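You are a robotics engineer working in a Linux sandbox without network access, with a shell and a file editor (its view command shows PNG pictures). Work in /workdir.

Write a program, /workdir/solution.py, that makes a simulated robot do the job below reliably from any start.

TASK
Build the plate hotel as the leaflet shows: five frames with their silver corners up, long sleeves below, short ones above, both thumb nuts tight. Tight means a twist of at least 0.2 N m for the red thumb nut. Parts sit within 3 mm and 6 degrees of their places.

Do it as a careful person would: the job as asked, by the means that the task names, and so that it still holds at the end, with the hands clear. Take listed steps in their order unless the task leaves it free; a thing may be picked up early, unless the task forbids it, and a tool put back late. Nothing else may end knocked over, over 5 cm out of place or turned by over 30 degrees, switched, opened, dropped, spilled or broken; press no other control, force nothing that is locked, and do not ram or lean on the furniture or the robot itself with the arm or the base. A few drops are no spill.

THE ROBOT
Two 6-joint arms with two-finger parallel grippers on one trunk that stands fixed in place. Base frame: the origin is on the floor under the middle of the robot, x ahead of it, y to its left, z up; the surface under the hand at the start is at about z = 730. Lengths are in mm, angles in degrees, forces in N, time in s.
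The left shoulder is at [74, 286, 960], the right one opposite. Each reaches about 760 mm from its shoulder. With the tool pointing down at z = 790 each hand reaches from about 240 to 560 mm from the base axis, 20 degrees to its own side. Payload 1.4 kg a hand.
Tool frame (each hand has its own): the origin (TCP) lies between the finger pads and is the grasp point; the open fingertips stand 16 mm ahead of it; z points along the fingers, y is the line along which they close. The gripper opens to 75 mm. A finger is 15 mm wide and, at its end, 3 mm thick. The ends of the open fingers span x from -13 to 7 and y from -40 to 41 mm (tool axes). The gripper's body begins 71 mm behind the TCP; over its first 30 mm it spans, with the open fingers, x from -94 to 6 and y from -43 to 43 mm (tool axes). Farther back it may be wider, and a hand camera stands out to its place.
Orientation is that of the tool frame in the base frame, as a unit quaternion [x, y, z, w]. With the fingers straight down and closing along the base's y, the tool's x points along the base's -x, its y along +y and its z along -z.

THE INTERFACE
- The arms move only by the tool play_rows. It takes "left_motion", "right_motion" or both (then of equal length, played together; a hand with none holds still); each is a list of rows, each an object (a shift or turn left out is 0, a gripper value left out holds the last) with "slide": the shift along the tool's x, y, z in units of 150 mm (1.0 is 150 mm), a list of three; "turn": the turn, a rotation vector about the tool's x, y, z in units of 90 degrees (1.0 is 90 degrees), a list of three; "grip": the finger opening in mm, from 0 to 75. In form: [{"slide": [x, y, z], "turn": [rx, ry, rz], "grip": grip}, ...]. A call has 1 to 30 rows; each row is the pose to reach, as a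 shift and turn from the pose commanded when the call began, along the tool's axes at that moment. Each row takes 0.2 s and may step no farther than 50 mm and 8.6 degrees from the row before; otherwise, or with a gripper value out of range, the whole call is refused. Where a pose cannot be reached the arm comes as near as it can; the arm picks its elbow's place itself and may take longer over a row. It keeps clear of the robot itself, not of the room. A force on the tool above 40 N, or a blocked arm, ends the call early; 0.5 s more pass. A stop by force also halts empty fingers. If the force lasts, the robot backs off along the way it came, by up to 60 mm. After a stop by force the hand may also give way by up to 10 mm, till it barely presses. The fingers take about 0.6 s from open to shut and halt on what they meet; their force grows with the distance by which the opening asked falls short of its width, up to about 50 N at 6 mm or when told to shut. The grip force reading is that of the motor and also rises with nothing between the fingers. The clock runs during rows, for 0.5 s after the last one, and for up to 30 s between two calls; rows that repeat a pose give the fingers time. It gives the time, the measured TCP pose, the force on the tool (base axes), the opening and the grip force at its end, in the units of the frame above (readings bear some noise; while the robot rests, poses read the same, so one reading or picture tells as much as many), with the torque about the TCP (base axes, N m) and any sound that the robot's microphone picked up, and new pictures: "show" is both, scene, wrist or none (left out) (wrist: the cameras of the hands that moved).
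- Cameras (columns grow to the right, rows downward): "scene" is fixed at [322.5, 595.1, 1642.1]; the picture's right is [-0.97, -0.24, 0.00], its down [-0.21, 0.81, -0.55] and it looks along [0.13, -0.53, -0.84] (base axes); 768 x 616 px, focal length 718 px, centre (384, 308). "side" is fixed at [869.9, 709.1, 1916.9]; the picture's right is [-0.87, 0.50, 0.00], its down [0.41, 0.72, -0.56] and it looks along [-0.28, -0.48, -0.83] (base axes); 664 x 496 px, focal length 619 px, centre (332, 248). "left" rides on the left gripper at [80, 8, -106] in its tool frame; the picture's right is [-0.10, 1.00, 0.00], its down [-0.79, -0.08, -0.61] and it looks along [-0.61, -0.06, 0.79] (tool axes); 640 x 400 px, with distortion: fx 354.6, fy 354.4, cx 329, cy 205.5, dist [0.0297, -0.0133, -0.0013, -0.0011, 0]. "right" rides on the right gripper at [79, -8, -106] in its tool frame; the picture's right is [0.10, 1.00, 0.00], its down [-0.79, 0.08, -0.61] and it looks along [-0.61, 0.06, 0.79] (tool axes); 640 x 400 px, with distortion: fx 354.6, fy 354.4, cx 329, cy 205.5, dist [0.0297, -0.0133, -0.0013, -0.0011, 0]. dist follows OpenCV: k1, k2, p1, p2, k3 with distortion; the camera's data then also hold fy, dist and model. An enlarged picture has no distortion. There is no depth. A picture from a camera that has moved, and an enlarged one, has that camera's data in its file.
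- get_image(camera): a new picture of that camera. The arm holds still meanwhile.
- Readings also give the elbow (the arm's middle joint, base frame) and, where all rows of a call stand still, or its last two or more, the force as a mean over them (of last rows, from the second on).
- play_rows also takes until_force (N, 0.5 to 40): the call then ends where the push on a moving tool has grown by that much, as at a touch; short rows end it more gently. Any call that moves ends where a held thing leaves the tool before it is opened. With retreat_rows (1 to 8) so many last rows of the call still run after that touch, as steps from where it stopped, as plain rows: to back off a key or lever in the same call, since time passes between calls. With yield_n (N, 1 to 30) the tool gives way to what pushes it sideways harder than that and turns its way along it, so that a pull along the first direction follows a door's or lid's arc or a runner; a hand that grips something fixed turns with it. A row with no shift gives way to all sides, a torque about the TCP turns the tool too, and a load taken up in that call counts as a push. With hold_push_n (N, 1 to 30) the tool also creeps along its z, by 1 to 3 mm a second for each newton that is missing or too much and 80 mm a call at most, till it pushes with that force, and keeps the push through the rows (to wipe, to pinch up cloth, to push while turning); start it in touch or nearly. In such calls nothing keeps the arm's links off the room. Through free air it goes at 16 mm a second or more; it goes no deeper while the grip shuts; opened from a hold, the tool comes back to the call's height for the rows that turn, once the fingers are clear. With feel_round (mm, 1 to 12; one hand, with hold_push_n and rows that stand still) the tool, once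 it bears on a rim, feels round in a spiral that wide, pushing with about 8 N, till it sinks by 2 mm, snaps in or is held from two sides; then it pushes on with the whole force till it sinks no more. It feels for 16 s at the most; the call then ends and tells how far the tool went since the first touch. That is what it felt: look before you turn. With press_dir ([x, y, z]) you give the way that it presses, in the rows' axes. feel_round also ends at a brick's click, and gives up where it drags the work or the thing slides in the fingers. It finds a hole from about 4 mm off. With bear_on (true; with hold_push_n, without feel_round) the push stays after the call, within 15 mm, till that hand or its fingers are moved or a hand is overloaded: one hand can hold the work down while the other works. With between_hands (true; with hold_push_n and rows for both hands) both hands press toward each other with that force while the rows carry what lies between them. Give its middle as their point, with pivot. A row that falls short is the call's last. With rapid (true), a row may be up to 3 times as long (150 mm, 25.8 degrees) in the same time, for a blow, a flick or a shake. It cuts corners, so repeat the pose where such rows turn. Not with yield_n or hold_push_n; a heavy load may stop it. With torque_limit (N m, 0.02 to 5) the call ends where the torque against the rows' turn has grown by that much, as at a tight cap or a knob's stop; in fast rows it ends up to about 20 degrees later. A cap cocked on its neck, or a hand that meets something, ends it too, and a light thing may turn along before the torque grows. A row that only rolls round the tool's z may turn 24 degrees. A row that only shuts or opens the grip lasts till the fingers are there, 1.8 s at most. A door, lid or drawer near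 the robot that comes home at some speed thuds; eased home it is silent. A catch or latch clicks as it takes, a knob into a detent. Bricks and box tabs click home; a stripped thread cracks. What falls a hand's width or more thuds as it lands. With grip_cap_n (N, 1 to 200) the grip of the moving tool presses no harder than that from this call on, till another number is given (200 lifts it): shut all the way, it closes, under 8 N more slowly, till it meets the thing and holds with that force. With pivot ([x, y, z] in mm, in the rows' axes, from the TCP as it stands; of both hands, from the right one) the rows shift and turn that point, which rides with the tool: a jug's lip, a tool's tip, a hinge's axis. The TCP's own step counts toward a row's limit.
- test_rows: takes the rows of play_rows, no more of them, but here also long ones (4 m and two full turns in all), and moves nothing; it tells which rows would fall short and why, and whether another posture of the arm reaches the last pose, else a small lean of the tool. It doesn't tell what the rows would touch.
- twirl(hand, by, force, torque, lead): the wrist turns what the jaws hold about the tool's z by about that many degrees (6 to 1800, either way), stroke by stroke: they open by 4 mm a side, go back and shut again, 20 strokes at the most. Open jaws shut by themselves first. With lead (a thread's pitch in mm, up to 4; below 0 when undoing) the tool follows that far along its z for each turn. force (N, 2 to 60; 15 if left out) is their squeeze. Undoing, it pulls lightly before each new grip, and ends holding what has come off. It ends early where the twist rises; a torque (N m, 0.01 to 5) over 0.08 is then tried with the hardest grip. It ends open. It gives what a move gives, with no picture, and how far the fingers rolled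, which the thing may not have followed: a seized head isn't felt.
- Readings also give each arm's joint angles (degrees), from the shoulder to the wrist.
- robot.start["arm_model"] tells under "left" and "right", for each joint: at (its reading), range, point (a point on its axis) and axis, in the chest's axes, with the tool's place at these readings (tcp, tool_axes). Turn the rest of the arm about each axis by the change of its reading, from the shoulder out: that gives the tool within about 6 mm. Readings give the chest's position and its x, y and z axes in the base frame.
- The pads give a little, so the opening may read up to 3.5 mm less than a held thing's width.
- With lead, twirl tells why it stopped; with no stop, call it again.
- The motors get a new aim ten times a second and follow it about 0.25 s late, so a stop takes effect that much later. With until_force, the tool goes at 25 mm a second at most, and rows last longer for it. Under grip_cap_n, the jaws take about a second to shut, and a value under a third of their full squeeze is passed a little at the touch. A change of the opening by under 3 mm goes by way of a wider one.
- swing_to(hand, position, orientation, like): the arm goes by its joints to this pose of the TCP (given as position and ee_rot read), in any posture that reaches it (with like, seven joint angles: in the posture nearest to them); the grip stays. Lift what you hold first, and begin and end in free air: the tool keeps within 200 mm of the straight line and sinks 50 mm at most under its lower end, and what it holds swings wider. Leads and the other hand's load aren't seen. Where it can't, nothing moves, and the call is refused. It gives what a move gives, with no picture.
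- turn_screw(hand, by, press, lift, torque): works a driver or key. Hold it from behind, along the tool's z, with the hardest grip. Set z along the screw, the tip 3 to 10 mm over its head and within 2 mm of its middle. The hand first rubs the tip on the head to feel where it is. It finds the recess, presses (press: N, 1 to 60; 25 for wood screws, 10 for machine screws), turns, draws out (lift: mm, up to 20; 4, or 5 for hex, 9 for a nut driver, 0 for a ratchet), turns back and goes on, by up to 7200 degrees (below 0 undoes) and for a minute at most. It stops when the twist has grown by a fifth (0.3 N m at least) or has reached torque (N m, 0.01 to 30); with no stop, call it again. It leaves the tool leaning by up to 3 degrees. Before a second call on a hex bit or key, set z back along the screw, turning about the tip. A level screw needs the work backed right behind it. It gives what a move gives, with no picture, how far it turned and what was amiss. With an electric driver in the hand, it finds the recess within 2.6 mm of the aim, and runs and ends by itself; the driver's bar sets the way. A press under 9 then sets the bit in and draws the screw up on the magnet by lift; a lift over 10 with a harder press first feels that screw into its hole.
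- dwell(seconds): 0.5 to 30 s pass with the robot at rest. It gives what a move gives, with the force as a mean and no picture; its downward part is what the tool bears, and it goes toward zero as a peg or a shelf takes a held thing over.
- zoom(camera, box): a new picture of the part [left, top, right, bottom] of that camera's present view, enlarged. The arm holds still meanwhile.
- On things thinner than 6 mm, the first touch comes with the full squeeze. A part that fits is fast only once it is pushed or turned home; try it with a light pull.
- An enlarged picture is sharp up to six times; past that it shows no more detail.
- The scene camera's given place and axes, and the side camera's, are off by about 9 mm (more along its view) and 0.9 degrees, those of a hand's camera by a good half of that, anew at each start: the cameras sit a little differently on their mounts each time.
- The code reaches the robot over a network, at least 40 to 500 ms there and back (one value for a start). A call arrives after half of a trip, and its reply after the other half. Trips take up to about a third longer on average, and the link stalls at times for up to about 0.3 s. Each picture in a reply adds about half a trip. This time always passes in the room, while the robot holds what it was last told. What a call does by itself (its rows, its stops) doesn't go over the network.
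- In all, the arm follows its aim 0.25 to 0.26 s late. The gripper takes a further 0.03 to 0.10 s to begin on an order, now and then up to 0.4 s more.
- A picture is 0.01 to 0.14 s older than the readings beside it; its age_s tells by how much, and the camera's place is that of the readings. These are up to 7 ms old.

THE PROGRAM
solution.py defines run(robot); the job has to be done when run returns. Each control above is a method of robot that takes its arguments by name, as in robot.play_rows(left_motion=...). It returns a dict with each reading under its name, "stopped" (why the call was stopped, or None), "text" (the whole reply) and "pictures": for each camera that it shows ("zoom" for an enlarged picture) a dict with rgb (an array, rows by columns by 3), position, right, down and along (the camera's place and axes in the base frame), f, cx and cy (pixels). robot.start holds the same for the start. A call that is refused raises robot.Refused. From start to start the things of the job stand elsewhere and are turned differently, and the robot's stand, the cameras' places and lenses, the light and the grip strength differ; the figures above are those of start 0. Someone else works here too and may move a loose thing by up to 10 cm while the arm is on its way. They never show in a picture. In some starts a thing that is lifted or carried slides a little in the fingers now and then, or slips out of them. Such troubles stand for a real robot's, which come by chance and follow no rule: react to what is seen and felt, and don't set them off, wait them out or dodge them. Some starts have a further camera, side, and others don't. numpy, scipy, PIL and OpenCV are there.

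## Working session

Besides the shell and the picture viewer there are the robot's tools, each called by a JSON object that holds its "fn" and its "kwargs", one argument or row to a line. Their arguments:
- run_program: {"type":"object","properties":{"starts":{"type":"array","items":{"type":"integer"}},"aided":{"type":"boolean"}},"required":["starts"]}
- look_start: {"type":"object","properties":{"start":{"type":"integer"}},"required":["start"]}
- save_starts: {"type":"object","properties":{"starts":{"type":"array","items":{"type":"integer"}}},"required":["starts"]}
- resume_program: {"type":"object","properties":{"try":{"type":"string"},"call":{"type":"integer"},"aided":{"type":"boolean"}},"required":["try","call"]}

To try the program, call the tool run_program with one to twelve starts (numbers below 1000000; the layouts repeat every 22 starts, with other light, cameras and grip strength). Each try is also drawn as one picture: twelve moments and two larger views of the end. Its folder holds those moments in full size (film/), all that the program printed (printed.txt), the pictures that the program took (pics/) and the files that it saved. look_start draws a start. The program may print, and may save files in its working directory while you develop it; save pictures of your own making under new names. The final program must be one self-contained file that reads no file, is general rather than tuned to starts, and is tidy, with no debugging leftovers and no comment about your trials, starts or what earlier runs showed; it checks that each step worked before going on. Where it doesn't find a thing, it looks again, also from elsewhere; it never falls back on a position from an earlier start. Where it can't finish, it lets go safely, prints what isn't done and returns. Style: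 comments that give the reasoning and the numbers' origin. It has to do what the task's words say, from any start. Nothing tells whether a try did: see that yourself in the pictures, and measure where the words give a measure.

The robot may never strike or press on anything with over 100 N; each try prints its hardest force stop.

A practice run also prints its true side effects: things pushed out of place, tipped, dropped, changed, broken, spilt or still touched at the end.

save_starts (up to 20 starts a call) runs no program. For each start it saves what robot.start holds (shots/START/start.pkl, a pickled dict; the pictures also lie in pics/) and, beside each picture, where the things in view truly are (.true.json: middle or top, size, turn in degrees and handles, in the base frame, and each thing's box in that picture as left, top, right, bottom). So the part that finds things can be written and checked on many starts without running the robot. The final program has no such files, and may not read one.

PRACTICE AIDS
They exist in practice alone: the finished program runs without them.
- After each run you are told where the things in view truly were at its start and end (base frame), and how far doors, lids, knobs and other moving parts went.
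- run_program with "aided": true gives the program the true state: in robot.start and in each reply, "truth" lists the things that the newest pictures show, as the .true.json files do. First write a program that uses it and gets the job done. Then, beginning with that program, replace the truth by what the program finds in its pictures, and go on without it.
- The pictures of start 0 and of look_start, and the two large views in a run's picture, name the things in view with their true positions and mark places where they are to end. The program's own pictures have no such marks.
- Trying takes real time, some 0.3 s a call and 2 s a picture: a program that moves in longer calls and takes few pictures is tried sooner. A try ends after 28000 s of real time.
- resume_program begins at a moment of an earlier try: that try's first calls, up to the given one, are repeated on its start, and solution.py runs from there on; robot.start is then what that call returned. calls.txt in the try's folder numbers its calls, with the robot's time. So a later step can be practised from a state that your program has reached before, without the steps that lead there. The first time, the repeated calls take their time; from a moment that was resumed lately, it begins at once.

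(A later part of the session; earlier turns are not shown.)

```bash
cd /workdir/dev; sed -n 1,310p m7.py
```

```text
# ---------------------------------------------------------------- the job

# The leaflet's order, from the base up.
ORDER = ['frame', 'long', 'long'] * 2 + ['frame', 'short', 'short'] * 2 + ['frame', 'nut', 'nut']
NAMES = {'plate': 'peg plate', 'base': 'base', 'frame': 'frame', 'long': 'long sleeve', 'short': 'short sleeve', 'nut': 'thumb nut'}
# In kg, from how far the arms sag under them.
MASS = {'frame': .25, 'long': .02, 'short': .01, 'nut': .01}
# The force in N with which each hand has to pull for the base to slide, from how far the arms lag.
DRAG = 4.5
# The rods' pitch in mm, and how high a nut's foot is when its thread first bites; both were measured on the kit.
THREAD, BITE = 1.25, ROD_TOP - 5
# The twist in N m at which a nut counts as tight: the 0.2 that is asked for, and the reading's noise on top.
TIGHT = .28
# So many steps may pass without a part being fitted; a mishap counts four.
PATIENCE = 32
# Pad place, azimuth and tilt for the left hand: out of the other's way, and places to look over the table from.
PARKED = (310, 310, 1010), 0, 8
LOOKOUTS = [((400, 250, 900), 10, 5), ((420, 200, 1010), -35, 10), ((380, 330, 860), 25, 15), ((280, 170, 980), -60, -5),
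            ((500, 300, 960), 0, 15), ((300, 380, 930), 50, -10), ((560, 200, 930), -60, 25), ((290, 200, 880), -85, 5)]


class Job(Rig):
    def __init__(self, robot):
        super().__init__(robot)
        if hasattr(self, 'tight'): return  # DEV
        self.tight, self.hold, self.searched = set(), None, False

    # -- looking

    def survey(self, camera, view=None):
        view = view or self.look(camera)
        if camera in SIGN and self.world.held(camera) is None:
            self.world.see_fingers(view)
        seen = self.world.survey(view)
        show(self, view)  # DEV
        return seen

    def posture(self, side, place):
        (x, y, z), azimuth, tilt = place
        return ik(side, tool([x, y * SIGN[side], z], azimuth * SIGN[side] * DEG, tilt * DEG))[0]

    def park(self, *sides):
        for side in sides:
            self.travel(side, self.posture(side, PARKED))

    def look_from(self, side, place):
        q = self.posture(side, place)
        if self.world.clearance(balls(side, q[None], 75), arm=OTHER[side])[0] > 25:
            self.travel(side, q, grip=75)
            self.survey(side)

    def get_ready(self):
        """Find the parts.  Seeing the same ones from several postures also shows how each arm's readings err."""
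        world = self.world
        if world.parts: return resumed(self)  # DEV
        for side in SIGN:
            world.see_fingers(self.views[side])
        for camera in sorted(self.views, key=lambda name: name in SIGN):
            world.survey(self.views[camera])
            show(self, self.views[camera])  # DEV
        self.park(*SIGN)
        for side in SIGN:
            for place in LOOKOUTS[:4]:
                self.look_from(side, place)
            self.park(side)
        for camera in self.views:
            self.survey(camera)

    def inspect(self, camera, points):
        """A close picture, from a hand, of some points at the hotel."""
        world = self.world
        self.travel(camera, world.viewpoint(camera, points, world.joints(OTHER[camera])), grip=75)
        world.loosen(world.base(), 1, 0, .5)
        view = self.look(camera)
        world.see(view, world.base())
        return view

    def find_on_rod(self, part, side, foot):
        """Look for a part on a side's rod with its foot about so high.  Gives the height found, or None and loses it."""
        world = self.world
        world.put(part, world.seat(part.kind, side, foot), (.4, 1.5, .2, .3), world.base())
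        for camera in (OTHER[side], side):
            view = self.inspect(camera, apply(world.where(part), part.shape.marks))
            before = world.x.copy(), world.P.copy()
            seen, height = world.see(view, part, .55).taken, world.where(part)[2, 3] - TABLE
            show(self, view, 'confirm')  # DEV
            say('  found at', height, foot, seen)  # DEV
            # The bare base looks much like a frame that lies 7 mm or more too low.
            if seen and abs(height - foot) < 4.5:
                return height
            world.x, world.P = before
            world.distrust(camera)
        world.lose(part)
        return None

    def find_on_tip(self, part, side):
        """Look for a part that has come to rest on a side's rod tip.  It counts as loose, to be fetched off.

        A frame may also hang with one hole on its rod, where that jams: 5 to 10 degrees down."""
        world = self.world
        perch = lambda lean: world.seat(part.kind, side, ROD_TOP - 2 - SPAN * abs(lean)) @ pose(R=about(1, lean))
        for camera in (OTHER[side], side):
            view = self.inspect(camera, apply(perch(0), part.shape.marks))
            for lean in (0, -4, 4, -8, 8):
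                world.put(part, perch(lean * DEG * (part.kind == 'frame')), (3, 2.5, 1.5, 2))
                if world.see(view, part, .7).taken:
                    show(self, view, 'tip')  # DEV
                    say('  perched', untwist(inv(perch(0)) @ world.where(part)))  # DEV
                    return
            show(self, view, 'tip')  # DEV
            world.forget(part)

    def search(self, kind):
        """Look for what is missing: at the rods, where a part may have slipped on, then all over the table."""
        world = self.world
        if kind in world.fallen:
            # What made the part fall may have pushed the base, too.
            world.base().votes = 1
            for side in SIGN:
                self.look_from(side, LOOKOUTS[1])
            for side in world.due()[:1 if kind == 'frame' else 2]:
                if kind in world.missing():
                    self.find_on_rod(Part(kind), side, BITE if kind == 'nut' else world.top(side))
                if kind in world.missing():
                    self.find_on_tip(Part(kind), side)
        for place, side in product(LOOKOUTS, SIGN):
            if world.missing():
                self.look_from(side, place)
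            for camera in set(self.views) - set(SIGN) if world.missing() else ():
                self.survey(camera)
        self.searched = True

    # -- taking and setting down

    def pinch(self, hold):
        """Shut a hand on a part, after a last look from just above.  Gives the tool pose that it was to have."""
        world, part, side, grasp, self.hold = self.world, hold.part, hold.side, hold.grasp, hold
        say('take', part.kind, side, hold.stance[:3, 3], 'cost', hold.cost, 'tilt', np.arccos(-(hold.stance @ grasp.coming)[2, 2]) / DEG, 'width', grasp.width, 'pitch', pitch_of(hold.stance), grasp.use, grasp.opening)  # DEV
        self.park(OTHER[side])
        self.travel(side, ik(side, shifted(hold.pose, HOVER * UP))[0], grip=grasp.opening)
        world.loosen(part, 3, .3, 3, .3)
        view = self.look(side)
        if part not in self.survey(side, view):
            world.disbelieve(part)
            raise Mishap('the %s is not where it was' % NAMES[part.kind])
        if part.kind in ('frame', 'nut') and world.turned_over(view, part):
            raise Mishap('the %s lies the other way up' % NAMES[part.kind])
        stance = min(world.stances(part, side), key=lambda T: norm(norm((T - hold.stance)[:3, :3])))
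        if norm(stance[:3, 3] - hold.stance[:3, 3]) > 12 or abs(stance - hold.stance)[:3, :3].max() > .2:
            raise Mishap('the %s has been moved' % NAMES[part.kind])
        hold.stance, T = stance, stance @ grasp.coming
        hold.pose = T
        self.go(side, shifted(T, 9 * UP), 20)
        self.go(side, T, 5)
        # A finger that touches a standing sleeve 4 mm before the other would tip it over; a frame just slides.
        weights = np.diag([.4, .4, .75] if part.kind == 'frame' else [.6, .85, .7]) @ about(2, -yaw_of(T))
        if self.trim(side, T, [PAD], 1.2, 4, weights) > 3.5:
            raise Mishap('the fingers do not get round the %s' % NAMES[part.kind])
        # To tow a frame, the pads needn't lie flat on it.
        if not (self.shut([side], grasp.width) or grasp.use == 'tow' and self.arms[side].opening > 12):
            say('  shut', self.arms[side].opening)  # DEV
            part.votes = 1
            raise Mishap('the fingers missed the %s' % NAMES[part.kind])
        say('  shut', self.arms[side].opening, self.reply[side + '_gripper_force'])  # DEV
        return T

    def take(self, hold):
        """Pick a part up, and measure how it sits in the hand."""
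        world, part, side, grasp, T = self.world, hold.part, hold.side, hold.grasp, self.pinch(hold)
        # The fingers centre the part between them; along their pads it stays where it stood.
        off = (apply(inv(world.where(side)), apply(T, PAD)) - PAD) * [1, 0, 1]
        world.put(part, world.where(side) @ pose(off) @ inv(grasp.held), self.unsure(part, 1), side)
        self.arms[side].load = MASS[part.kind] * GRAVITY, part.rest[:3, 3]
        self.go(side, shifted(world.where(side), 15 * UP), 8)
        self.go(side, shifted(T, HOVER * UP), 20)
        self.check_hold(side, grasp.width)

    def tow(self, hold):
        """Slide a frame nearer that lies too far off to be lifted."""
        T, shift = self.pinch(hold), self.world.towing(hold)
        say('tow', shift)  # DEV
        self.go(hold.side, shifted(T, shift + UP), 8, free=False)
        self.grip([hold.side], hold.grasp.opening)
        self.world.put(hold.part, shifted(hold.stance, shift), (8, .1, 8, .05))
        self.rise(hold.side, HOVER, 18)
        self.survey(hold.side)

    @staticmethod
    def unsure(part, times):
        """Doubt about a held part's pose.  A frame is held by one end, so a small turn moves its middle."""
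        return np.array([2.5, 2.5, 1.5, 2] if part.kind == 'frame' else [1.2, 1.2, 2, 2]) * times

    def check_hold(self, side, width):
        """Look at a held part.  It may have slid, so the search is wider than the doubt about it."""
        world, part = self.world, self.world.held(side)
        view = self.look(side)
        world.loosen(part, *self.unsure(part, .5))
        if self.grips(side, width) and not world.see(view, part).taken:
            world.loosen(part, *self.unsure(part, 3))
            if not world.see(view, part).taken:
                show(self, view)  # DEV
                raise Mishap('the %s is not seen in the hand' % NAMES[part.kind])
        show(self, view)  # DEV
        if not self.grips(side, width):
            raise Mishap('the %s has slipped out' % NAMES[part.kind])
        return view

    def placing(self, side, T):
        """The tool pose that has the held part at T."""
        return T @ inv(self.world.where(self.world.held(side))) @ self.world.where(side)

    def let_go(self, side, opening, T, doubt, holder=None):
        part = self.world.held(side)
        self.arms[side].load = NO_LOAD
        self.grip([side], opening)
        self.world.put(part, T, doubt, holder)

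    def set_down(self, side, T, opening):
        """Put the held part at T.  If it is among the rods it first goes straight up, over their tips."""
        world = self.world
        skin = spread(world.held(side).shape.skin, world.where(world.held(side))[None])
        low = TABLE + ROD_TOP + 15 - skin[..., 2].min()
        if low > 0 and gap(skin, TOWER, world.where(world.base()))[0] < 1:
            self.rise(side, low, 12)
        self.travel(side, ik(side, self.placing(side, shifted(T, HOVER * UP)))[0])
        self.go(side, self.placing(side, shifted(T, 7 * UP)), 18)
        self.go(side, self.placing(side, shifted(T, -1.5 * UP)), 3, free=False)
        self.let_go(side, opening, T, (4, .3, 4, .3))
        self.rise(side, HOVER, 18)
        self.survey(side)

    def fetch(self, part, sides, keep):
        """Put a part where it is out of the way and easy to take; what hinders that goes first."""
        world = self.world
        for _ in range(3):
            holds = world.fetching(part)
            if not holds or not holds[0].blockers:
                break
            part, sides, keep = holds[0].blockers[0], SIGN, keep + [(Cloud(holds[0].cloud), np.eye(4))]
        if holds and holds[0].grasp.use == 'tow' and not holds[0].blockers:
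            return self.tow(holds[0])
        holds = [hold for hold in holds if hold.grasp.use != 'tow']
        # A nut that has fallen over is first stood up, by quarter turns, for whichever hand.
        sides = SIGN if part.kind == 'nut' and world.where(part)[2, 2] < .7 else sides
        for pitch in (0, 90, 270):
            tried = set()
            for hold in holds:
                if not hold.blockers and hold.can_rest(pitch) and (hold.side, hold.grasp) not in tried and len(tried) < 8:
                    tried.add((hold.side, hold.grasp))
                    T = world.spot(hold, pitch, sides, keep)
                    if T is not None:
                        say('fetch to', T[:3, 3], yaw_of(T) / DEG, pitch)  # DEV
                        self.take(hold)
                        hold.stance = T
                        return self.set_down(hold.side, T, hold.grasp.opening)
        # It may have been seen wrongly, so it is looked for anew; or the base may leave more room elsewhere.
        world.forget(part)
        world.failed_sites.append(world.site)
        raise Mishap('a %s cannot be fetched' % NAMES[part.kind])

    def drag(self, way, hauls):
        """Slide the base to its working place by its rods.  At over 2 kg it is too heavy to lift at full reach."""
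        world, base = self.world, self.world.base()
        say('drag', way[0, :3, 3], yaw_of(way[0]) / DEG, way[-1, :3, 3], yaw_of(way[-1]) / DEG, [(h.pad, round(h.tilt / DEG), round(h.aside / DEG)) for h in hauls])  # DEV
        for haul in hauls:
            self.travel(haul.side, ik(haul.side, haul.poses(way[0], 45))[0], grip=40)
            world.loosen(base, 2, 0, 1)
            self.survey(haul.side)
        now = world.where(world.base())
        if abs(now - way[0])[:3, 3].max() > 8 or abs(wrap(yaw_of(now) - yaw_of(way[0]))) > .1:
            raise Mishap('the base has been moved')
        self.together({haul.side: haul.poses(now[None]) for haul in hauls}, 12)
        if not self.shut(SIGN, 2 * ROD_RADIUS, 30):
            raise Mishap('the fingers missed a rod')
        # The arms are soft, so each is led by the force that its rod takes, and each leg starts from where they got to.
        for goal in way[[2, 4, 6, 8, 8]]:
            turn = wrap(yaw_of(goal) - yaw_of(now))
            moves = [((goal - now) @ haul.pad)[:3] for haul in hauls]
            if norm(moves).max() > 7:
                for haul, move in zip(hauls, moves):
                    self.arms[haul.side].load = -DRAG * move / norm(moves).max(), PAD
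                self.together({haul.side: haul.poses(sweep(now, goal, turn)[1:]) for haul in hauls}, 9, free=False)
                a, b = (apply(world.where(haul.side), PALM) for haul in sorted(hauls, key=lambda haul: haul.pad[0]))
                now = flat(*(a + b)[:2] / 2, np.arctan2(*(b - a)[1::-1]))
                world.put(base, now, (5, .1, 3, .05))
                say('  dragged', (goal - now)[:3, 3], wrap(yaw_of(goal) - yaw_of(now)) / DEG, a, b)  # DEV
        for arm in self.arms.values():
            arm.load = NO_LOAD
        self.together({haul.side: haul.poses(now[None]) for haul in hauls}, 9, free=False)
        self.grip(SIGN, 40)
        self.together({haul.side: haul.poses(now[None], 45) for haul in hauls}, 15)
        for side in SIGN:
            self.survey(side)

    # -- threading

    def measure_at_rod(self, side, width, points):
        """Measure the held part against the rods, from its own hand and, across that, from the other.

        Tells whether the other hand's enlarged picture showed the part with a rod, or a nut with the frame under it."""
        world, part, base, other = self.world, self.world.held(side), self.world.base(), OTHER[side]
        served = SIGN if part.kind == 'frame' else [side]
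        # A rod is thin and may be mistaken for the gap beside it, so what is stacked right under it goes first.
        cues = [base] + list(dict.fromkeys(p for s in SIGN for p in world.threaded(s)[-1:]))
        rod = lambda s: world.see_rod(view, base, world.end(s), max(world.top(s), ROD_TOP - 70)).taken
        world.loosen(base, .7, 0, .3)
        view = self.check_hold(side, width)
        for cue in cues:
```

```bash
cd /workdir/dev; sed -n 311,600p m7.py; cat dbg.py
```

```text
            world.see(view, cue, .7)
        rod(side)
        show(self, view, 'rod')  # DEV
        view = self.look(other)
        for cue in cues + [part]:
            world.see(view, cue, .7)
        show(self, view, 'obs')  # DEV
        view = self.zoom(other, points, 15)
        seen = world.see(view, part).taken
        landmarks = [world.see(view, cue, .7).taken for cue in cues if part.kind == 'nut'] + [rod(s) for s in served]
        show(self, view, 'zoom')  # DEV
        return seen and any(landmarks)

    def drop_on(self, side, holes, tips):
        """Lower the held part so that its holes take the rods' tips.  Tells whether they did."""
        world, part = self.world, self.world.held(side)
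        off = lambda: apply(world.where(part), holes) - tips
        # A part that has missed stops on a tip, or 3 mm lower on the thread's shoulder.  A nut drops only 5 mm in all.
        wanted, enough = (4, 2.7) if part.kind == 'nut' else (6.5, 6)
        self.sink(side, off()[:, 2].max() + (7 if part.kind == 'nut' else 11))
        for hole in np.resize(holes, (2 * len(holes), 3)):
            say('   sank', off().ravel(), self.arms[side].lag() / DEG)  # DEV
            if off()[:, 2].max() > -wanted and norm(off()[:, :2]).max() < 5:
                self.jiggle(side, apply(inv(world.where(side)) @ world.where(part), hole))
        say('  sunk', off().ravel(), self.arms[side].lag() / DEG)  # DEV
        return off()[:, 2].max() < -enough and norm(off()[:, :2]).max() < 7

    def thread(self, side, grasp):
        """Put the held part on its rod, or a frame on both, and follow it down as far as the hand can."""
        world, part, other = self.world, self.world.held(side), OTHER[side]
        kind, holes = part.kind, np.array([(SPAN, 0, 0), (-SPAN, 0, 0)] if part.kind == 'frame' else [(0., 0, 0)])
        held = lambda: inv(world.where(part)) @ world.where(side)
        cost, azimuth = world.threading(kind, side, held(), grasp.width)
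        if cost == np.inf:
            raise Mishap('the %s sits badly in the hand' % NAMES[kind])
        at = lambda foot: world.seat(kind, side, foot, azimuth) @ held()
        tips = lambda: apply(world.seat(kind, side, ROD_TOP, azimuth), holes)
        points = np.concatenate([tips() + h * UP for h in (-30, -10, 8)] + [
            apply(world.seat(kind, side, ROD_TOP + 7, azimuth), part.shape.marks)])

        def lined_up():
            """Measure and trim in turn.  The chamfers catch a rod from 2.5 mm off; half of that is left for the measuring."""
            for _ in range(4):
                if not self.measure_at_rod(side, grasp.width, points):
                    return False
                before = apply(world.where(part), holes)
                left = self.trim(side, at(ROD_TOP + 7), apply(inv(held()), holes), .8, 4, np.diag([1, 1, .2]))
                say('  left', left, 'moved', norm(apply(world.where(part), holes) - before).max())  # DEV
                if left < 1.3 and norm(apply(world.where(part), holes) - before).max() < 6:
                    break
            return left < 2.5

        self.travel(side, ik(side, at(ROD_TOP + 24))[0])
        for _ in range(4):
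            self.travel(other, world.viewpoint(other, points, ik(side, at(ROD_TOP + 7))[0]), grip=75)
            self.go(side, at(ROD_TOP + 8), 8)
            if lined_up() and self.drop_on(side, holes, tips()):
                break
            self.rise(side, 18 + (tips() - apply(world.where(part), holes))[:, 2].max(), 8)
            self.take_charge(side)
            world.distrust(other)
        else:
            raise Mishap('the %s does not go on its rod' % NAMES[kind])
        opening, grip, seat = grasp.width + 14, held(), world.top(side)
        if kind == 'nut':
            # A first turn, with a light push, starts the thread, so that the nut can't wobble when it is let go.
            turned = np.clip(world.stroke(side, grip)[1], azimuth - 60 * DEG, azimuth)
            self.park(other)
            self.shut([side], grasp.width, 20)
            self.turn(side, grip, BITE - 2, azimuth, turned, free=False)
            self.let_go(side, opening, world.seat(kind, side, BITE), (.4, 1.5, .2, .3), world.base())
            self.turn(side, grip, BITE, turned, azimuth)
            return self.rise(side, 25, 15)
        foot = world.depth(side, grip, kind, azimuth, opening)
        self.go(side, at(foot), 12, free=False)
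        say('  down to', foot, 'seat', seat, world.where(part)[2, 3] - TABLE, self.arms[side].strain() / DEG)  # DEV
        self.let_go(side, opening, world.seat(kind, side, seat), (.4, .3, .2, .3), world.base())
        self.go(side, world.seat(kind, side, ROD_TOP + 12, azimuth) @ grip, 20, free=False)
        if self.find_on_rod(part, side, seat) is None:
            raise Mishap('the %s is not seen on its seat' % NAMES[kind])

    # -- the nuts

    def turn(self, side, held, foot, a, b, **options):
        """Swing a hand round its rod from one azimuth to another, as if it held a nut with its foot so high."""
        path = ik(side, self.world.seat('nut', side, foot, np.linspace(a, b, 25)) @ held)[0]
        self.follow({side: paced(side, path, 30.)}, **options)

    def screw(self, nut, side):
        """Turn a nut down stroke by stroke, till the twist on it is high enough.

        twirl would need the tool upright over the rod, which is out of reach."""
        world, seat, width = self.world, self.world.top(side) - nut.shape.height, 2 * nut.shape.radius
        # A steeper hand grips the nut better, a flatter one has longer strokes.
        held = max((holding((3, 0, 14.5), 0, tilt * DEG) for tilt in (22, 30, 38, 46, 52)),
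                   key=lambda held: np.ptp(world.stroke(side, held)) - 1.6 * np.arccos(-held[2, 2]))
        first, last = world.stroke(side, held)
        if first - last < 30 * DEG:
            raise Mishap('the %s hand has no room to turn its nut' % side)
        here = middle = (first + last) / 2
        foot = max(world.where(nut)[2, 3] - TABLE, seat)
        say('screw', side, first / DEG, last / DEG, foot, np.arccos(-held[2, 2]) / DEG)  # DEV
        hover = lambda: self.travel(side, ik(side, world.seat('nut', side, foot + 28, middle) @ held)[0], grip=width + 15)
        self.park(OTHER[side])
        hover()
        world.loosen(world.base(), 1, 0, .5)
        view = self.look(side)
        self.survey(side, view)
        if not world.see(view, nut).taken:
            if self.find_on_rod(nut, side, foot) is None:
                raise Mishap('the thumb nut is not on its rod')
            self.park(OTHER[side])
            hover()
        show(self, view, 'nut')  # DEV
        foot = max(world.where(nut)[2, 3] - TABLE, seat)
        self.go(side, world.seat('nut', side, foot, middle) @ held, 10)

        def swing(azimuth, **options):
            nonlocal here
            self.turn(side, held, foot, here, azimuth, **options)
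            here = azimuth
            return self.reply[side + '_wrist_torque'][2]

        def stroke(azimuths, squeeze, limit):
            """Grip, turn piece by piece till the twist passes the limit, and let go.  Gives the twist and whether the pads slid."""
            nonlocal foot
            swing(azimuths[0])
            goal = world.seat('nut', side, foot, here) @ held
            say('  pad off', apply(held @ inv(goal) @ world.where(side), PAD) - apply(held, PAD), 'room', ik(side, goal)[1])  # DEV
            if norm(apply(world.where(side), PAD) - apply(goal, PAD)) > 4:
                self.go(side, goal, 5)
            if not self.shut([side], width, squeeze):
                raise Mishap('the fingers missed the thumb nut')
            axis = lambda: (world.where(side) @ inv(held))[:2, 3]
            gripped = axis()
            for azimuth in azimuths[1:]:
                twist = swing(azimuth, free=False) - zero
                # Pads that slide round a fast nut roll the hand aside, and off the nut after some 10 mm.
                slid = norm(axis() - gripped) > 5.5
                say('  turned', foot, azimuth / DEG, self.arms[side].opening, self.reply[side + '_gripper_force'], axis() - gripped, untwist(inv(world.seat('nut', side, foot, here)) @ world.where(side) @ inv(held))[:3], 'twist', twist, zero, nut_truth(self, side) if len(azimuths) > 2 else '')  # DEV
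                if twist > limit or slid:
                    break
            # The pads give and creep, so the nut follows only nine tenths of a stroke.
            foot = max(foot - .9 * THREAD * (azimuths[0] - here) / (2 * np.pi), seat)
            world.put(nut, world.seat('nut', side, foot), (.3, 1, 0, .3), world.base())
            self.grip([side], width + 15)
            return twist, slid

        # The twist grows by 0.007 N m a degree once the nut is down, so it is read every 30 degrees, or every 10 near the end.
        long, short = np.linspace(first, last, 2 + int((first - last) / (30.1 * DEG))), middle + np.linspace(15, -15, 4) * DEG
        # The joints' friction shows in the torque that is read, so a stroke with open fingers gives its zero.
        zero = np.mean([swing(azimuth) for azimuth in short][1:])
        # Long strokes with a light grip run the nut down, short firm ones tighten it.
        # The pads slip at 0.012 N m for each newton, so the thread can't be stripped.
        resisted, confirmed = False, 0
        for _ in range(12 + int(3 * np.pi * (foot + 1 - seat) / THREAD / (first - last))):
            twist, slid = stroke(short, 40, TIGHT) if resisted else stroke(long, 20, TIGHT / 2)
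            confirmed = (confirmed + 1) * (resisted and twist > TIGHT)
            resisted = slid or twist > TIGHT / 2
            if confirmed == 2:
                break
        else:
            raise Mishap('the thumb nut does not get tight')
        swing(middle)
        self.rise(side, 30, 15)
        found = self.find_on_rod(nut, side, seat)
        if found is None or found > seat + 2.5:
            raise Mishap('the thumb nut is not seen down on the frame')
        self.tight.add(side)

    # -- the whole

    def step(self):
        """Do the next thing: tighten a nut, look for what is missing, make room, move the base, fetch a part or fit one."""
        world, self.hold = self.world, None
        self.survey('scene')
        for arm in self.arms.values():
            # Rows are shifts from the last command, so an error in that would stay; each step starts afresh.
            arm.astray = True
        kind = ORDER[min(len(world.stack()), len(ORDER) - 1)]
        if world.missing() and not self.searched:
            return self.search(kind)
        world.wary = False
        for side in set(SIGN) - self.tight:
            for part in world.threaded(side):
                if part.kind == 'nut':
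                    return self.screw(part, side)
        for needed in (*SINGLE, kind):
            if not world.loose(needed):
                raise Mishap('no %s is to be found' % NAMES[needed])
        way, hauls, chores = world.station()
        keep = [(YARD, T) for T in (way[::2] if hauls else way[:1])]
        if chores:
            return self.fetch(chores[0], SIGN, keep)
        if hauls:
            return self.drag(way, hauls)
        best = {(part, side): world.best_hold(part, side) for part in world.loose(kind) for side in SIGN}
        # Of parts that come in pairs, each arm takes first what the other could not use.
        worth = lambda part, side: (min(best[part, side][0], 200) + norm(world.middle(part) - root(side)) / 50
                                    - (kind != 'frame') * min(best[part, OTHER[side]][0], 200) / 3)
        part, side = min(product(world.loose(kind), world.due()), key=lambda pair: worth(*pair))
        hold = best[part, side][1]
        if hold is None:
            return self.fetch(part, [side], keep)
        if hold.blockers:
            return self.fetch(hold.blockers[0], SIGN, keep + [(Cloud(hold.cloud), np.eye(4))])
        self.take(hold)
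        self.thread(side, hold.grasp)

    def recover(self):
        """Get both hands free and empty: a part that is still held goes back to where it was taken."""
        world = self.world
        for side, arm in self.arms.items():
            if world.held(side) and arm.opening < 9:
                world.lose(world.held(side))
            if not world.held(side):
                arm.load = NO_LOAD
            self.take_charge(side)
            if not world.held(side) and arm.opening < 50:
                self.grip([side], arm.opening + 18)
        for side, arm in self.arms.items():
            if world.held(side):
                self.park(OTHER[side])
                self.set_down(side, self.hold.stance, arm.opening + 18)
        self.park(*SIGN)

    def attempt(self, action):
        """Whether an action went without a mishap.  Whatever went wrong, the hands are still to be brought clear."""
        try:
            action()
            return True
        except Exception as mishap:
            if not isinstance(mishap, (Mishap, self.robot.Refused)): import traceback; say('CRASH', traceback.format_exc())  # DEV
            print('At %.0f s: %s.' % (self.reply['t'], mishap))
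            say('MISHAP', mishap)  # DEV
            self.world.failed_holds += [self.hold] if self.hold and action == self.step else []
            self.searched = False
            return False

    def lower(self, side):
        """Bring what a hand holds straight down till it rests on something."""
        world = self.world
        part = world.held(side)
        height = apply(world.where(part), part.shape.skin)[:, 2].min() - TABLE
        self.go(side, shifted(world.where(side), -height * UP), 10, free=False, until_force=15)

    def build(self):
        world = self.world
        progress = lambda: len(world.stack()) + len(self.tight)
        fine, patience = self.attempt(self.get_ready), PATIENCE
        while len(self.tight) < 2 and patience > 0:
            keep_state(self, fine)  # DEV
            before = progress()
            fine = self.attempt(self.step if fine else self.recover)
            patience -= 1 if fine else 4
            if progress() > before:
                patience, world.failed_views, world.failed_sites, world.mirages = PATIENCE, [], [], []
        if not self.attempt(self.recover):
            for side in SIGN:
                if world.held(side):
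                    self.attempt(lambda: self.lower(side))
                    self.attempt(lambda: self.grip([side], 75))
                    world.lose(world.held(side))
            self.attempt(self.recover)

    def report(self):
        undone = ['%s (part %d of %d) not fitted' % (NAMES[kind], i + 1, len(ORDER))
                  for i, kind in enumerate(ORDER) if i >= len(self.world.stack())]
        undone += ['%s thumb nut not tight' % side for side in SIGN if side not in self.tight]
        print('Not done: %s.' % '; '.join(undone) if undone else 'The plate hotel is built and both thumb nuts are tight.')


def run(robot):
    job = Job(counted(robot)); hooked(job)  # DEV
    try:  # DEV
        job.build()  # DEV
        job.report()  # DEV
    except SystemExit:  # DEV
        pass  # DEV
    finally:  # DEV
        finish(job)  # DEV
    return  # DEV
    job = Job(robot)
    job.build()
    job.report()


import pickle,time,os
np.set_printoptions(precision=2,suppress=True,linewidth=220,legacy='1.25')
LOG=[];NPIC=[0];FITS=[];TRUTH=[];NOW=[0];T0=time.process_time()
OUT=[None]
def say(*a):
    if OUT[0] is None: OUT[0]=open('say.txt','w')
    print('%6.1f'%NOW[0],*[round(float(x),2) if isinstance(x,(float,np.floating)) else x for x in a],file=OUT[0],flush=True)
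def log(rig):
    NOW[0]=rig.reply['t']
    LOG.append(dict(t=rig.reply['t'],stopped=rig.reply['stopped'],**{s:dict(q=a.q,cmd=a.command,way=a.way,lead=a.lead(a.q),open=a.opening,load=a.load,moved=a.moved,F=rig.reply[s+'_ft_force'],M=rig.reply[s+'_wrist_torque']) for s,a in rig.arms.items()}))
    txt=rig.reply['text']
    for w in ('thud','crack','click','short','Sound','sound'):
        if w in txt: say('  TEXT',txt[max(0,txt.find(w)-60):txt.find(w)+140].replace('\n',' | '));break
def finish(job):
    pickle.dump(LOG,open('log.pkl','wb'));say('END cpu',time.process_time()-T0);print('stack',len(job.world.stack()),'tight',job.tight,'t',job.reply['t'])
KIND={'hotel base':'base','plate frame':'frame','long sleeve':'long','short sleeve':'short','red thumb nut':'nut'}
HALFH={'base':107,'frame':9,'long':20,'short':12,'nut':8,'plate':3}
def show(rig,view,name=''):
    B=rig.world
    txt=' '.join('%s%s%.2f/%.2f'%('rod' if isinstance(f,RodFit) else p.kind[:2],'' if f.taken else '!',f.good,f.share) for p,f in FITS if f.share>.15 and (name or p.holder in SIGN or not f.taken))
    draw(B,view,view.camera+name)
    if TRUTH and (name or view.camera in SIGN):
        for k,e,t in compare(B,TRUTH,True)[0]:
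            if e is not None and (k=='base' or t['centre'][2]>775): txt+=' |%s %s'%(k,e)
    say('    pic',NPIC[0],view.camera,name,txt)
def draw(B,view,name=None,hulls=False,save=True):
    im=cv2.resize((255*(view.rgb/255.)**.7).astype(np.uint8),None,fx=2,fy=2,interpolation=cv2.INTER_CUBIC)
    if hulls: im[cv2.resize(np.uint8(np.isfinite(B.depths(view,[]))),None,fx=2,fy=2)>0,0]=200
    for p,f in FITS:
        if not hasattr(f,'trace'): continue
        uv=f.trace.uv if hasattr(f,'rod') else view.px(apply(f.T,f.trace.X))
        for u,m in zip(uv,f.met): cv2.circle(im,tuple(int(v) for v in (u*2+.5)*16),16,((0,255,0) if f.taken else (255,160,0)) if m else (255,0,0),-1,cv2.LINE_AA,4)
        cv2.putText(im,'%s %.2f/%.2f'%(p.kind[:2],f.good,f.share),tuple(int(v) for v in uv.mean(0)*2+[12,-12]),0,.5,(255,0,255),1,cv2.LINE_AA)
    FITS.clear()
    if save: NPIC[0]+=1;cv2.imwrite('d%03d_%s.jpg'%(NPIC[0],name or view.camera),im[...,::-1],[cv2.IMWRITE_JPEG_QUALITY,75])
    return im
def compare(B,truth,held=False):
    """match parts to truth; returns text"""
    out=[];left=[p for p in B.parts if not held or p.kind=='base' or p.holder in SIGN]
    for t in truth:
        k=KIND.get(t['name']);L=[p for p in left if p.kind==k]
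        d=lambda p:apply(B.where(p),[0,0,HALFH[k]])-t['centre']
        p=min(L,key=lambda p:norm(d(p))) if L else None
        if p is None or norm(d(p))>(15 if held else 40): out.append((k,None,t));continue
        left.remove(p);T=B.where(p)
        out.append((k,np.r_[d(p),wrap(yaw_of(T)/DEG-t['yaw'],180) if k in('frame','base') else np.arccos(abs(T[2,2]))/DEG-t['tilt']],t))
    return out,[p for p in left if p.kind!='plate']

import sys,types,copy
CALLS=[0];STOP=[99]
class counted:
    def __init__(s,r): s.r=r
    def __getattr__(s,n):
        v=getattr(s.r,n)
        if n in('start','Refused'): return v
        def f(**k):
            CALLS[0]+=1;return v(**k)
        return f
def nut_truth(job,side):
    if not TRUTH or not os.path.exists('/workdir/dev/nuttruth'): return ''
    r=job.robot.get_image(camera=side);t=[t for t in r.get('truth') or [] if 'nut' in t['name'] and t['centre'][2]>900]
    return [(x['centre'][2],x['yaw']) for x in t]
def my_start(): return os.getcwd().split('start')[-1].split('_')[0]
def as_module():
    m=types.ModuleType('sol');m.__dict__.update(globals());sys.modules['sol']=m
    for c in list(globals().values()):
        if isinstance(c,type) and c.__name__ in('Arm','Planner','Part','View','Slab','Barrel','Hold','Grasp'): c.__module__='sol'
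def keep_state(job,fine):
    if job.robot.__class__.__name__!='counted': return
    as_module();d={k:v for k,v in vars(job).items() if k not in('robot','reply')}
    d['views']={k:copy.copy(v) for k,v in job.views.items()}
    for v in d['views'].values(): v.rgb,v.mixes=None,{}
    say('STATE',CALLS[0],len(job.world.stack()),fine)
    pickle.dump((d,CALLS[0],fine),open('state_%d.pkl'%CALLS[0],'wb'))
    if len(job.world.stack())>=STOP[0] or os.path.exists('/workdir/dev/stop') or os.path.exists('stop'): raise SystemExit
def restore(job):
    if not job.reply['t']>0: return False
    as_module();d,CALLS[0],job.was_fine=pickle.load(open(dict(l.split() for l in open('/workdir/dev/resume.txt'))[my_start()],'rb'));vars(job).update(d)
    job.note(job.reply);NOW[0]=job.reply['t']
    for p in job.world.parts: p.shape=SHAPES[p.kind]
    vars(job.world).setdefault('wary',False);job.world.failed_holds=[];job.hold=job.hold
    return True
def hooked(job):
    f='/workdir/dev/hook_%s.py'%my_start()
    if os.path.exists(f): exec(open(f).read(),globals());hook(job)
def drop_once(offset,yaw=0.,about_x=0.):
    old=Job.drop_on
    def f(self,side,holes,tips):
        Job.drop_on=old;w=self.world;T=w.where(w.held(side))
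        self.go(side,self.placing(side,T@pose([about_x,0,0],about(2,yaw*DEG))@pose([-about_x,0,0])@pose(offset)),5)
        self.grip([side],self.arms[side].opening+20);self.rise(side,30,15);self.grip([side],0);say('INJECTED');raise Mishap('injected drop')
    Job.drop_on=f
def resumed(job):
    if not job.was_fine: job.recover()
```

```bash
cd /workdir/dev; sed -n 1,300p m3.py
```

```text
# ---------------------------------------------------------------- shapes

def corners(x0, x1, y0, y1, z0, z1):
    return np.array([(x, y, z) for x in (x0, x1) for y in (y0, y1) for z in (z0, z1)], float)


def prism(radius, z0, z1, x=0.):
    a = np.arange(12) * np.pi / 6
    return np.array([(x + radius * np.cos(b), radius * np.sin(b), z) for b in a for z in (z0, z1)])


def box_distance(X, box):
    return norm(np.maximum(np.maximum(box[..., 0] - X, X - box[..., 1]), 0))


def crossing(eye, X, boxes):
    """Where each ray from the eye through a point enters each box, as a share of the way; inf if it misses."""
    t = (boxes - eye[:, None]) / (X - eye + 1e-9)[:, None, :, None]
    enters, leaves = t.min(3).max(2), t.max(3).min(2)
    return np.where((enters < leaves) & (leaves > 0), enters, np.inf)


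def contour(X, A, B, eye):
    """Which edge points, between faces of normals A and B, lie on the outline seen from the eye.

    Gives them with their tangents, turned so that the outside is to the same hand for all."""
    ray = X - eye
    a, b = (A * ray).sum(1), (B * ray).sum(1)
    along = np.cross(A, B) * np.sign(a)[:, None]
    top = (A[:, 2] > .9) & (a < 0) | (B[:, 2] > .9) & (b < 0)
    return a * b < 0, along, top


def flanks(eye, x, radius, heights):
    """Outline of the side of an upright cylinder at (x, 0)."""
    spread = np.arccos(min(1., radius / np.hypot(eye[0] - x, eye[1])))
    sides = np.repeat([-1, 1], len(heights))
    a = np.arctan2(eye[1], eye[0] - x) + sides * spread
    X = np.c_[x + radius * np.cos(a), radius * np.sin(a), np.tile(heights, 2)]
    return X, -sides[:, None] * UP, sides != 0


class Slab:
    """A part made of boxes.  The `trim` boxes are of steel: they hide outline but have none."""

    def __init__(self, colour, boxes, trim, margin):
        self.colour, self.height = colour, boxes[0][5]
        self.boxes = np.sort(np.reshape(boxes + trim, (-1, 3, 2)), 2).astype(float)
        self.bounds = np.stack([self.boxes[..., 0].min(0), self.boxes[..., 1].max(0)], -1)
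        self.hulls = [corners(*b) for b in boxes + trim]
        self.trim = np.arange(len(self.boxes)) >= len(boxes)
        edges = []
        for box in self.boxes[~self.trim]:
            for k in np.flatnonzero(np.ptp(box, axis=1) >= 15):
                i, j = (k + 1) % 3, (k + 2) % 3
                for t in np.linspace(box[k, 0] + margin, box[k, 1] - margin, int(np.ptp(box[k]) / 4)):
                    for a, b in np.ndindex(2, 2):
                        e = np.zeros((3, 3))
                        e[0, [k, i, j]], e[1, i], e[2, j] = (t, box[i, a], box[j, b]), 2 * a - 1, 2 * b - 1
                        edges.append(e)
        self.edges = np.transpose(edges, (1, 0, 2))
        self.skin = self.edges[0][::7]
        self.marks = self.skin[::len(self.skin) // 8]

    def distance(self, X):
        return box_distance(X[..., None, :], self.boxes).min(-1)

    def outline(self, eye):
        seen, along, top = contour(*self.edges, eye)
        X, along, top = self.edges[0][seen], along[seen], top[seen]
        out = np.cross(along, X - eye)
        out /= norm(out)[:, None]
        beside, beyond, within = (np.isfinite(crossing(eye, X + k * out, self.boxes)) for k in (.3, 2, -1.5))
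        free = ~(beside | beyond | within & self.trim).any(1)
        return X[free], along[free], top[free]


class Barrel:
    """A turned part that stands on its origin, as tiers of (radius, foot, top), the widest first."""

    def __init__(self, colour, *tiers):
        self.colour, self.tiers, (self.radius, _, self.height) = colour, tiers, tiers[0]
        self.hulls = [prism(*tier) for tier in tiers]
        self.bounds = np.array([[-self.radius, self.radius]] * 2 + [[0, self.height]])
        self.boxes, self.skin = self.bounds[None] * [[.9], [.9], [1]], np.concatenate(self.hulls)[::3]
        self.marks = self.skin[::len(self.skin) // 8]

    def distance(self, X):
        return np.hypot(np.maximum(norm(X[..., :2]) - self.radius, 0), box_distance(X[..., 2:], self.bounds[2:]))

    def outline(self, eye):
        ring, pieces = about(2, np.arange(36) * 10 * DEG)[:, :, 0], []
        for tier in self.tiers:
            radius, foot, top = tier
            X = np.r_[ring * radius + foot * UP, ring * radius + top * UP]
            seen, *rim = contour(X, np.r_[ring, ring], np.repeat([-UP, UP], 36, 0), eye)
            sides = flanks(eye, 0, radius, np.arange(foot + 2, top - 1, 2.))
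            piece = [np.r_[a[seen], b] for a, b in zip([X] + rim, sides)]
            for other in set(self.tiers) - {tier}:
                ray = piece[0] - eye
                nearest = -(ray[:, :2] @ eye[:2]) / (ray[:, :2] ** 2).sum(1)
                t = np.clip(nearest, *np.sort((np.array(other[1:])[:, None] - eye[2]) / ray[:, 2], 0))
                piece = [a[norm(eye[:2] + t[:, None] * ray[:, :2]) > other[0] + .3] for a in piece]
            pieces.append(piece)
        return [np.concatenate(a) for a in zip(*pieces)]


class Rod:
    """The bare length of one of the base's rods."""

    def __init__(self, x, foot):
        self.x, self.heights = x, np.arange(ROD_TOP - 3, foot + 1, -1.)

    def outline(self, eye):
        return flanks(eye, self.x, ROD_RADIUS, self.heights)


class Fingers:
    """The fingers at an opening: their outline in the hand's own camera, in the tool frame."""
    colour = 'dark'
    # Straight stretches of one finger's outline, y counted from its pad.
    LINES = np.array([[(5.1, 3.3, 13), (5.1, 6.8, -6.3)], [(5.1, 8.9, -13.8), (5.4, 22.2, -46.2)],
                      [(-49.7, 2.1, -32.2), (-13, -.12, 9)], [(-4.3, -.2, 15.7), (1.4, .2, 17)],
                      [(4.2, 1.2, 17.3), (4.5, 1.7, 17.3)]])

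    def __init__(self, opening):
        self.opening = opening

    def outline(self, eye):
        X = np.concatenate([np.linspace(a, b, n) for (a, b), n in zip(self.LINES, (10, 16, 16, 4, 2))])
        along = np.repeat(self.LINES[:, 1] - self.LINES[:, 0], (10, 16, 16, 4, 2), 0)
        X, along = X + [0, self.opening / 2, 0], along / norm(along)[:, None]
        return np.r_[X, X * [1, -1, 1]], np.r_[along, along * [-1, 1, -1]], np.ones(2 * len(X), bool)


def hand_hulls(side, opening):
    """Convex pieces of a hand in its tool frame: fingers, body, wrist, camera stalk, camera."""
    levels = [corners(-9, 6, 0, 3, 17, 17), corners(-31, 6, 0, 7.7, -10, -10),
              corners(-68, 6, 1, 25, -52, -52), corners(-88, 6, 1, 25, -71, -71)]
    finger = [np.r_[a[::2], b[::2]] + [0, opening / 2, 0] for a, b in zip(levels, levels[1:])]
    y = 9 * SIGN[side]
    return finger + [h * [1, -1, 1] for h in finger] + [
        corners(-6, 6, -45, 45, -71, -55), corners(-94, 6, -45, 45, -101, -71), prism(36, -200, -101, -44),
        corners(-10, 85, y - 7, y + 7, -129, -115), corners(75, 108, y - 15, y + 15, -139, -105)]


# Sizes of the kit in mm, as measured in close pictures.  The rods and a frame's holes are SPAN
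# to either side of the middle.  The white peg plate is fixed to the table and no part of the job.
SPAN, ROD_RADIUS, ROD_TOP = 84., 4., 214.
BOTH = (-1, 1)
SILVER_CORNERS = [b for s in BOTH for u in BOTH for b in ((54 * s, 68 * s, 44 * u, 47 * u, 12, 18),
                                                          (65 * s, 68 * s, 33 * u, 47 * u, 12, 18))]
SHAPES = {
    'base': Slab('dark', [(-102, 102, -52, 52, 0, 14)],
                 [(s * SPAN - 4, s * SPAN + 4, -4, 4, 14, ROD_TOP) for s in BOTH], 8),
    'frame': Slab('dark', [b for s in BOTH for b in ((-68, 68, 31 * s, 47 * s, 6, 12), (52 * s, 68 * s, -47, 47, 6, 12),
                                                     (68 * s, 99 * s, -15.5, 15.5, 0, 12))], SILVER_CORNERS, 3.5),
    'plate': Slab('white', [(-99, 99, -44, 44, 5.8, 6)],
                  [(x - 3, x + 3, 23 * s, 29 * s, 6, 16) for x in (-81, -27, 27, 81) for s in BOTH], 8),
    'long': Barrel('blue', (9., 0., 40.)), 'short': Barrel('yellow', (9., 0., 24.)),
    'nut': Barrel('red', (13.6, 5., 16.), (8.25, 0., 5.))}
# The robot's own trunk, a table-like plate behind the work.
TRUNK = np.array([[-100., 175.], [-430., 430.], [810., 895.]])


# ---------------------------------------------------------------- pictures

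# Mixes of red, green and blue in which a part of the named colour is darker than all around it.
MIXES = {'dark': (1 / 3, 1 / 3, 1 / 3), 'white': (-.6, -.6, -.6), 'blue': (1, 0, -.55), 'yellow': (-.32, -.32, 1),
         'red': (-.55, 1, 0), 'steel': np.eye(3)}


def sample(image, uv):
    """The image at any array of pixel places."""
    shape = uv.shape[:-1]
    rows = np.resize(uv.astype(np.float32), (int(np.prod(shape)) // 1024 + 1, 1024, 2))
    values = cv2.remap(image, rows, None, cv2.INTER_LINEAR, borderMode=cv2.BORDER_REPLICATE)
    return values.reshape((-1,) + image.shape[2:])[:int(np.prod(shape))].reshape(shape + image.shape[2:])


class View:
    def __init__(self, camera, picture):
        self.camera, self.rgb, self.dist = camera, picture['rgb'], picture.get('dist')
        self.f = np.array([picture['f'], picture.get('fy', picture['f'])])
        self.c = np.array([picture['cx'], picture['cy']]) - .5
        self.size = np.array(self.rgb.shape[1::-1])
        axes = np.array([picture['right'], picture['down'], picture['along']]).T
        self.given = pose(picture['position'], Rotation.from_matrix(axes).as_matrix())
        self.mixes = {}

    def mix(self, colour):
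        if colour not in self.mixes:
            self.mixes[colour] = cv2.GaussianBlur(np.float32(self.rgb) @ np.float32(MIXES[colour]), (0, 0), .7)
        return self.mixes[colour]

    def patches(self, colour):
        """Where the picture has a colour; its median counts as white."""
        if (colour,) not in self.mixes:
            rgb = self.mix('steel') + 10
            r, g, b = np.log(rgb / np.median(rgb[::4, ::4], (0, 1))).transpose(2, 0, 1)
            self.mixes[colour,] = np.uint8({'blue': (b - r > .35) & (b - g > .17), 'red': (r - g > .35) & (g - b < .3),
                                            'yellow': (g - b > .27) & (r - g < .7 * (g - b)) & (r - g > .03)}[colour])
        return self.mixes[colour,]

    def bend(self, u):
        if self.dist is None:
            return u
        k1, k2, p1, p2, _ = self.dist
        x, y = u[..., 0], u[..., 1]
        r = np.minimum(x * x + y * y, 2)
        g = 1 + k1 * r + k2 * r * r
        return np.stack([x * g + 2 * p1 * x * y + p2 * (r + 2 * x * x),
                         y * g + p1 * (r + 2 * y * y) + 2 * p2 * x * y], -1)

    def px(self, X):
        """Pixels of points in the camera's frame."""
        return self.bend(X[..., :2] / np.maximum(X[..., 2:], 5)) * self.f + self.c

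    def ray(self, uv):
        u = (np.asarray(uv, float) - self.c) / self.f
        return np.append(2 * u - self.bend(u), 1)

    def inside(self, uv, border=4):
        return ((uv > border) & (uv < self.size - border)).all(-1)

    def grain(self, T):
        """How many pixels an edge of a part at T is unsure by: half a pixel of blur, 0.08 mm of shape."""
        return .5 + .08 * self.f[0] / norm(T[:3, 3])

    def depths(self, hulls):
        """Rough depth picture of convex pieces given in the camera's frame, each grown by two pixels."""
        depth = np.full(self.rgb.shape[:2], np.inf, np.float32)
        for hull in sorted((h for h in hulls if h[:, 2].max() > 20), key=lambda h: -h[:, 2].mean()):
            # What reaches behind the camera is cut off just before it.
            a, b = hull[hull[:, 2] > 20, None], hull[hull[:, 2] <= 20]
            hull = np.r_[a[:, 0], (a + (b - a) * (a[..., 2:] - 20) / (a - b)[..., 2:]).reshape(-1, 3)]
            outline = cv2.convexHull(np.clip(self.px(hull), -3e4, 3e4).round().astype(np.int32))
            cv2.fillConvexPoly(depth, outline, float(hull[:, 2].min()))
        return cv2.erode(depth, np.ones((5, 5), np.uint8))


class Trace:
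    """The visible outline of a shape at pose T in the camera's frame, and how it moves with T."""

    def __init__(self, view, shape, T, hidden):
        X, along, top = shape.outline(inv(T)[:3, 3])
        Y = apply(T, X)
        uv = view.px(Y)
        keep = view.inside(uv) & (Y[:, 2] > 20)
        keep[keep] = ~hidden(Y[keep])
        self.share, self.X, self.uv, self.top = keep.sum() / max(1, len(keep)), X[keep], uv[keep], top[keep]
        d = view.px(apply(T, self.X + .2 * along[keep])) - self.uv
        self.normal = d[:, ::-1] * [1, -1] / (norm(d)[:, None] + 1e-9)
        steps = np.diag([.1] * 3 + [1e-3] * 3)
        self.flow = np.stack([(view.px(apply(T @ twist(e), self.X)) - self.uv) / e.sum() for e in steps], -1)
        self.J = np.einsum('nk,nkj->nj', self.normal, self.flow)


def rough_fit(view, shape, trace, S):
    """Grid search along the three ways in which the outline is least sure; S is the pose's covariance."""
    L = np.linalg.cholesky(S)
    pick = np.linspace(0, len(trace.X) - 1, min(len(trace.X), 90)).astype(int)
    flow = trace.flow[pick] @ L
    power, modes = np.linalg.eigh(np.einsum('nki,nkj->ij', flow, flow) / len(pick))
    sigma, modes = np.sqrt(power[-3:]), modes[:, -3:]
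    if sigma[-1] < 1.5:
        return np.zeros(6), 4.
    step = max(2., sigma[-1] / 6)
    axes = [np.arange(-n, n + 1) * step / s for s, n in zip(sigma, 3.2 * sigma // step)]
    grid = np.stack(np.meshgrid(*axes), -1).reshape(-1, 3)
    grid = grid[norm(grid) < 3.3]
    image = view.mix(shape.colour)
    image = np.log(image + 30) if shape.colour == 'dark' else image / 60
    slope = np.dstack(np.gradient(cv2.GaussianBlur(image, (0, 0), .8 * step))[::-1]) * step
    found = sample(slope, trace.uv[pick] + np.einsum('nkj,gj->gnk', flow @ modes, grid))
    score = np.clip((found * trace.normal[pick]).sum(-1), -.1, .2).mean(1) - .001 * norm(grid) ** 2
    return L @ modes @ grid[score.argmax()], 2.5 * step


def edge_offsets(view, shape, trace, reach, shaded):
    """How far outward of each outline point the picture's edge lies, and its strength."""
    s = np.arange(-reach - 1, reach + 1.01, .5)
    level = sample(view.mix(shape.colour), trace.uv[:, None] + s[:, None] * trace.normal[:, None])
    merit = slope = level[:, 2:] - level[:, :-2]
    if shape.colour == 'dark':
        # Where a part meets the table its shadow smears the edge outward; the relative slope is truer.
        slope = np.where(shaded[:, None], slope * 80 / (10 + level[:, 1:-1]), slope)
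        merit = slope / (30 + level[:, :-2])
    i = (merit * np.exp(-.5 * (s[1:-1] / (reach + 1)) ** 2))[:, 1:-1].argmax(1) + 1
    row = np.arange(len(i))
    for _ in range(2):
        i = np.clip(i + (slope[row, i + 1] > slope[row, i]) - (slope[row, i - 1] > slope[row, i]), 1, len(s) - 4)
    a, b, c = slope[row, i - 1], slope[row, i], slope[row, i + 1]
    return s[1:-1][i] + .5 * np.clip(.5 * (a - c) / np.minimum(a - 2 * b + c, -1e-3), -1, 1), b


class Fit:
    """A shape fitted to a picture's edges, from pose T with covariance S.
```

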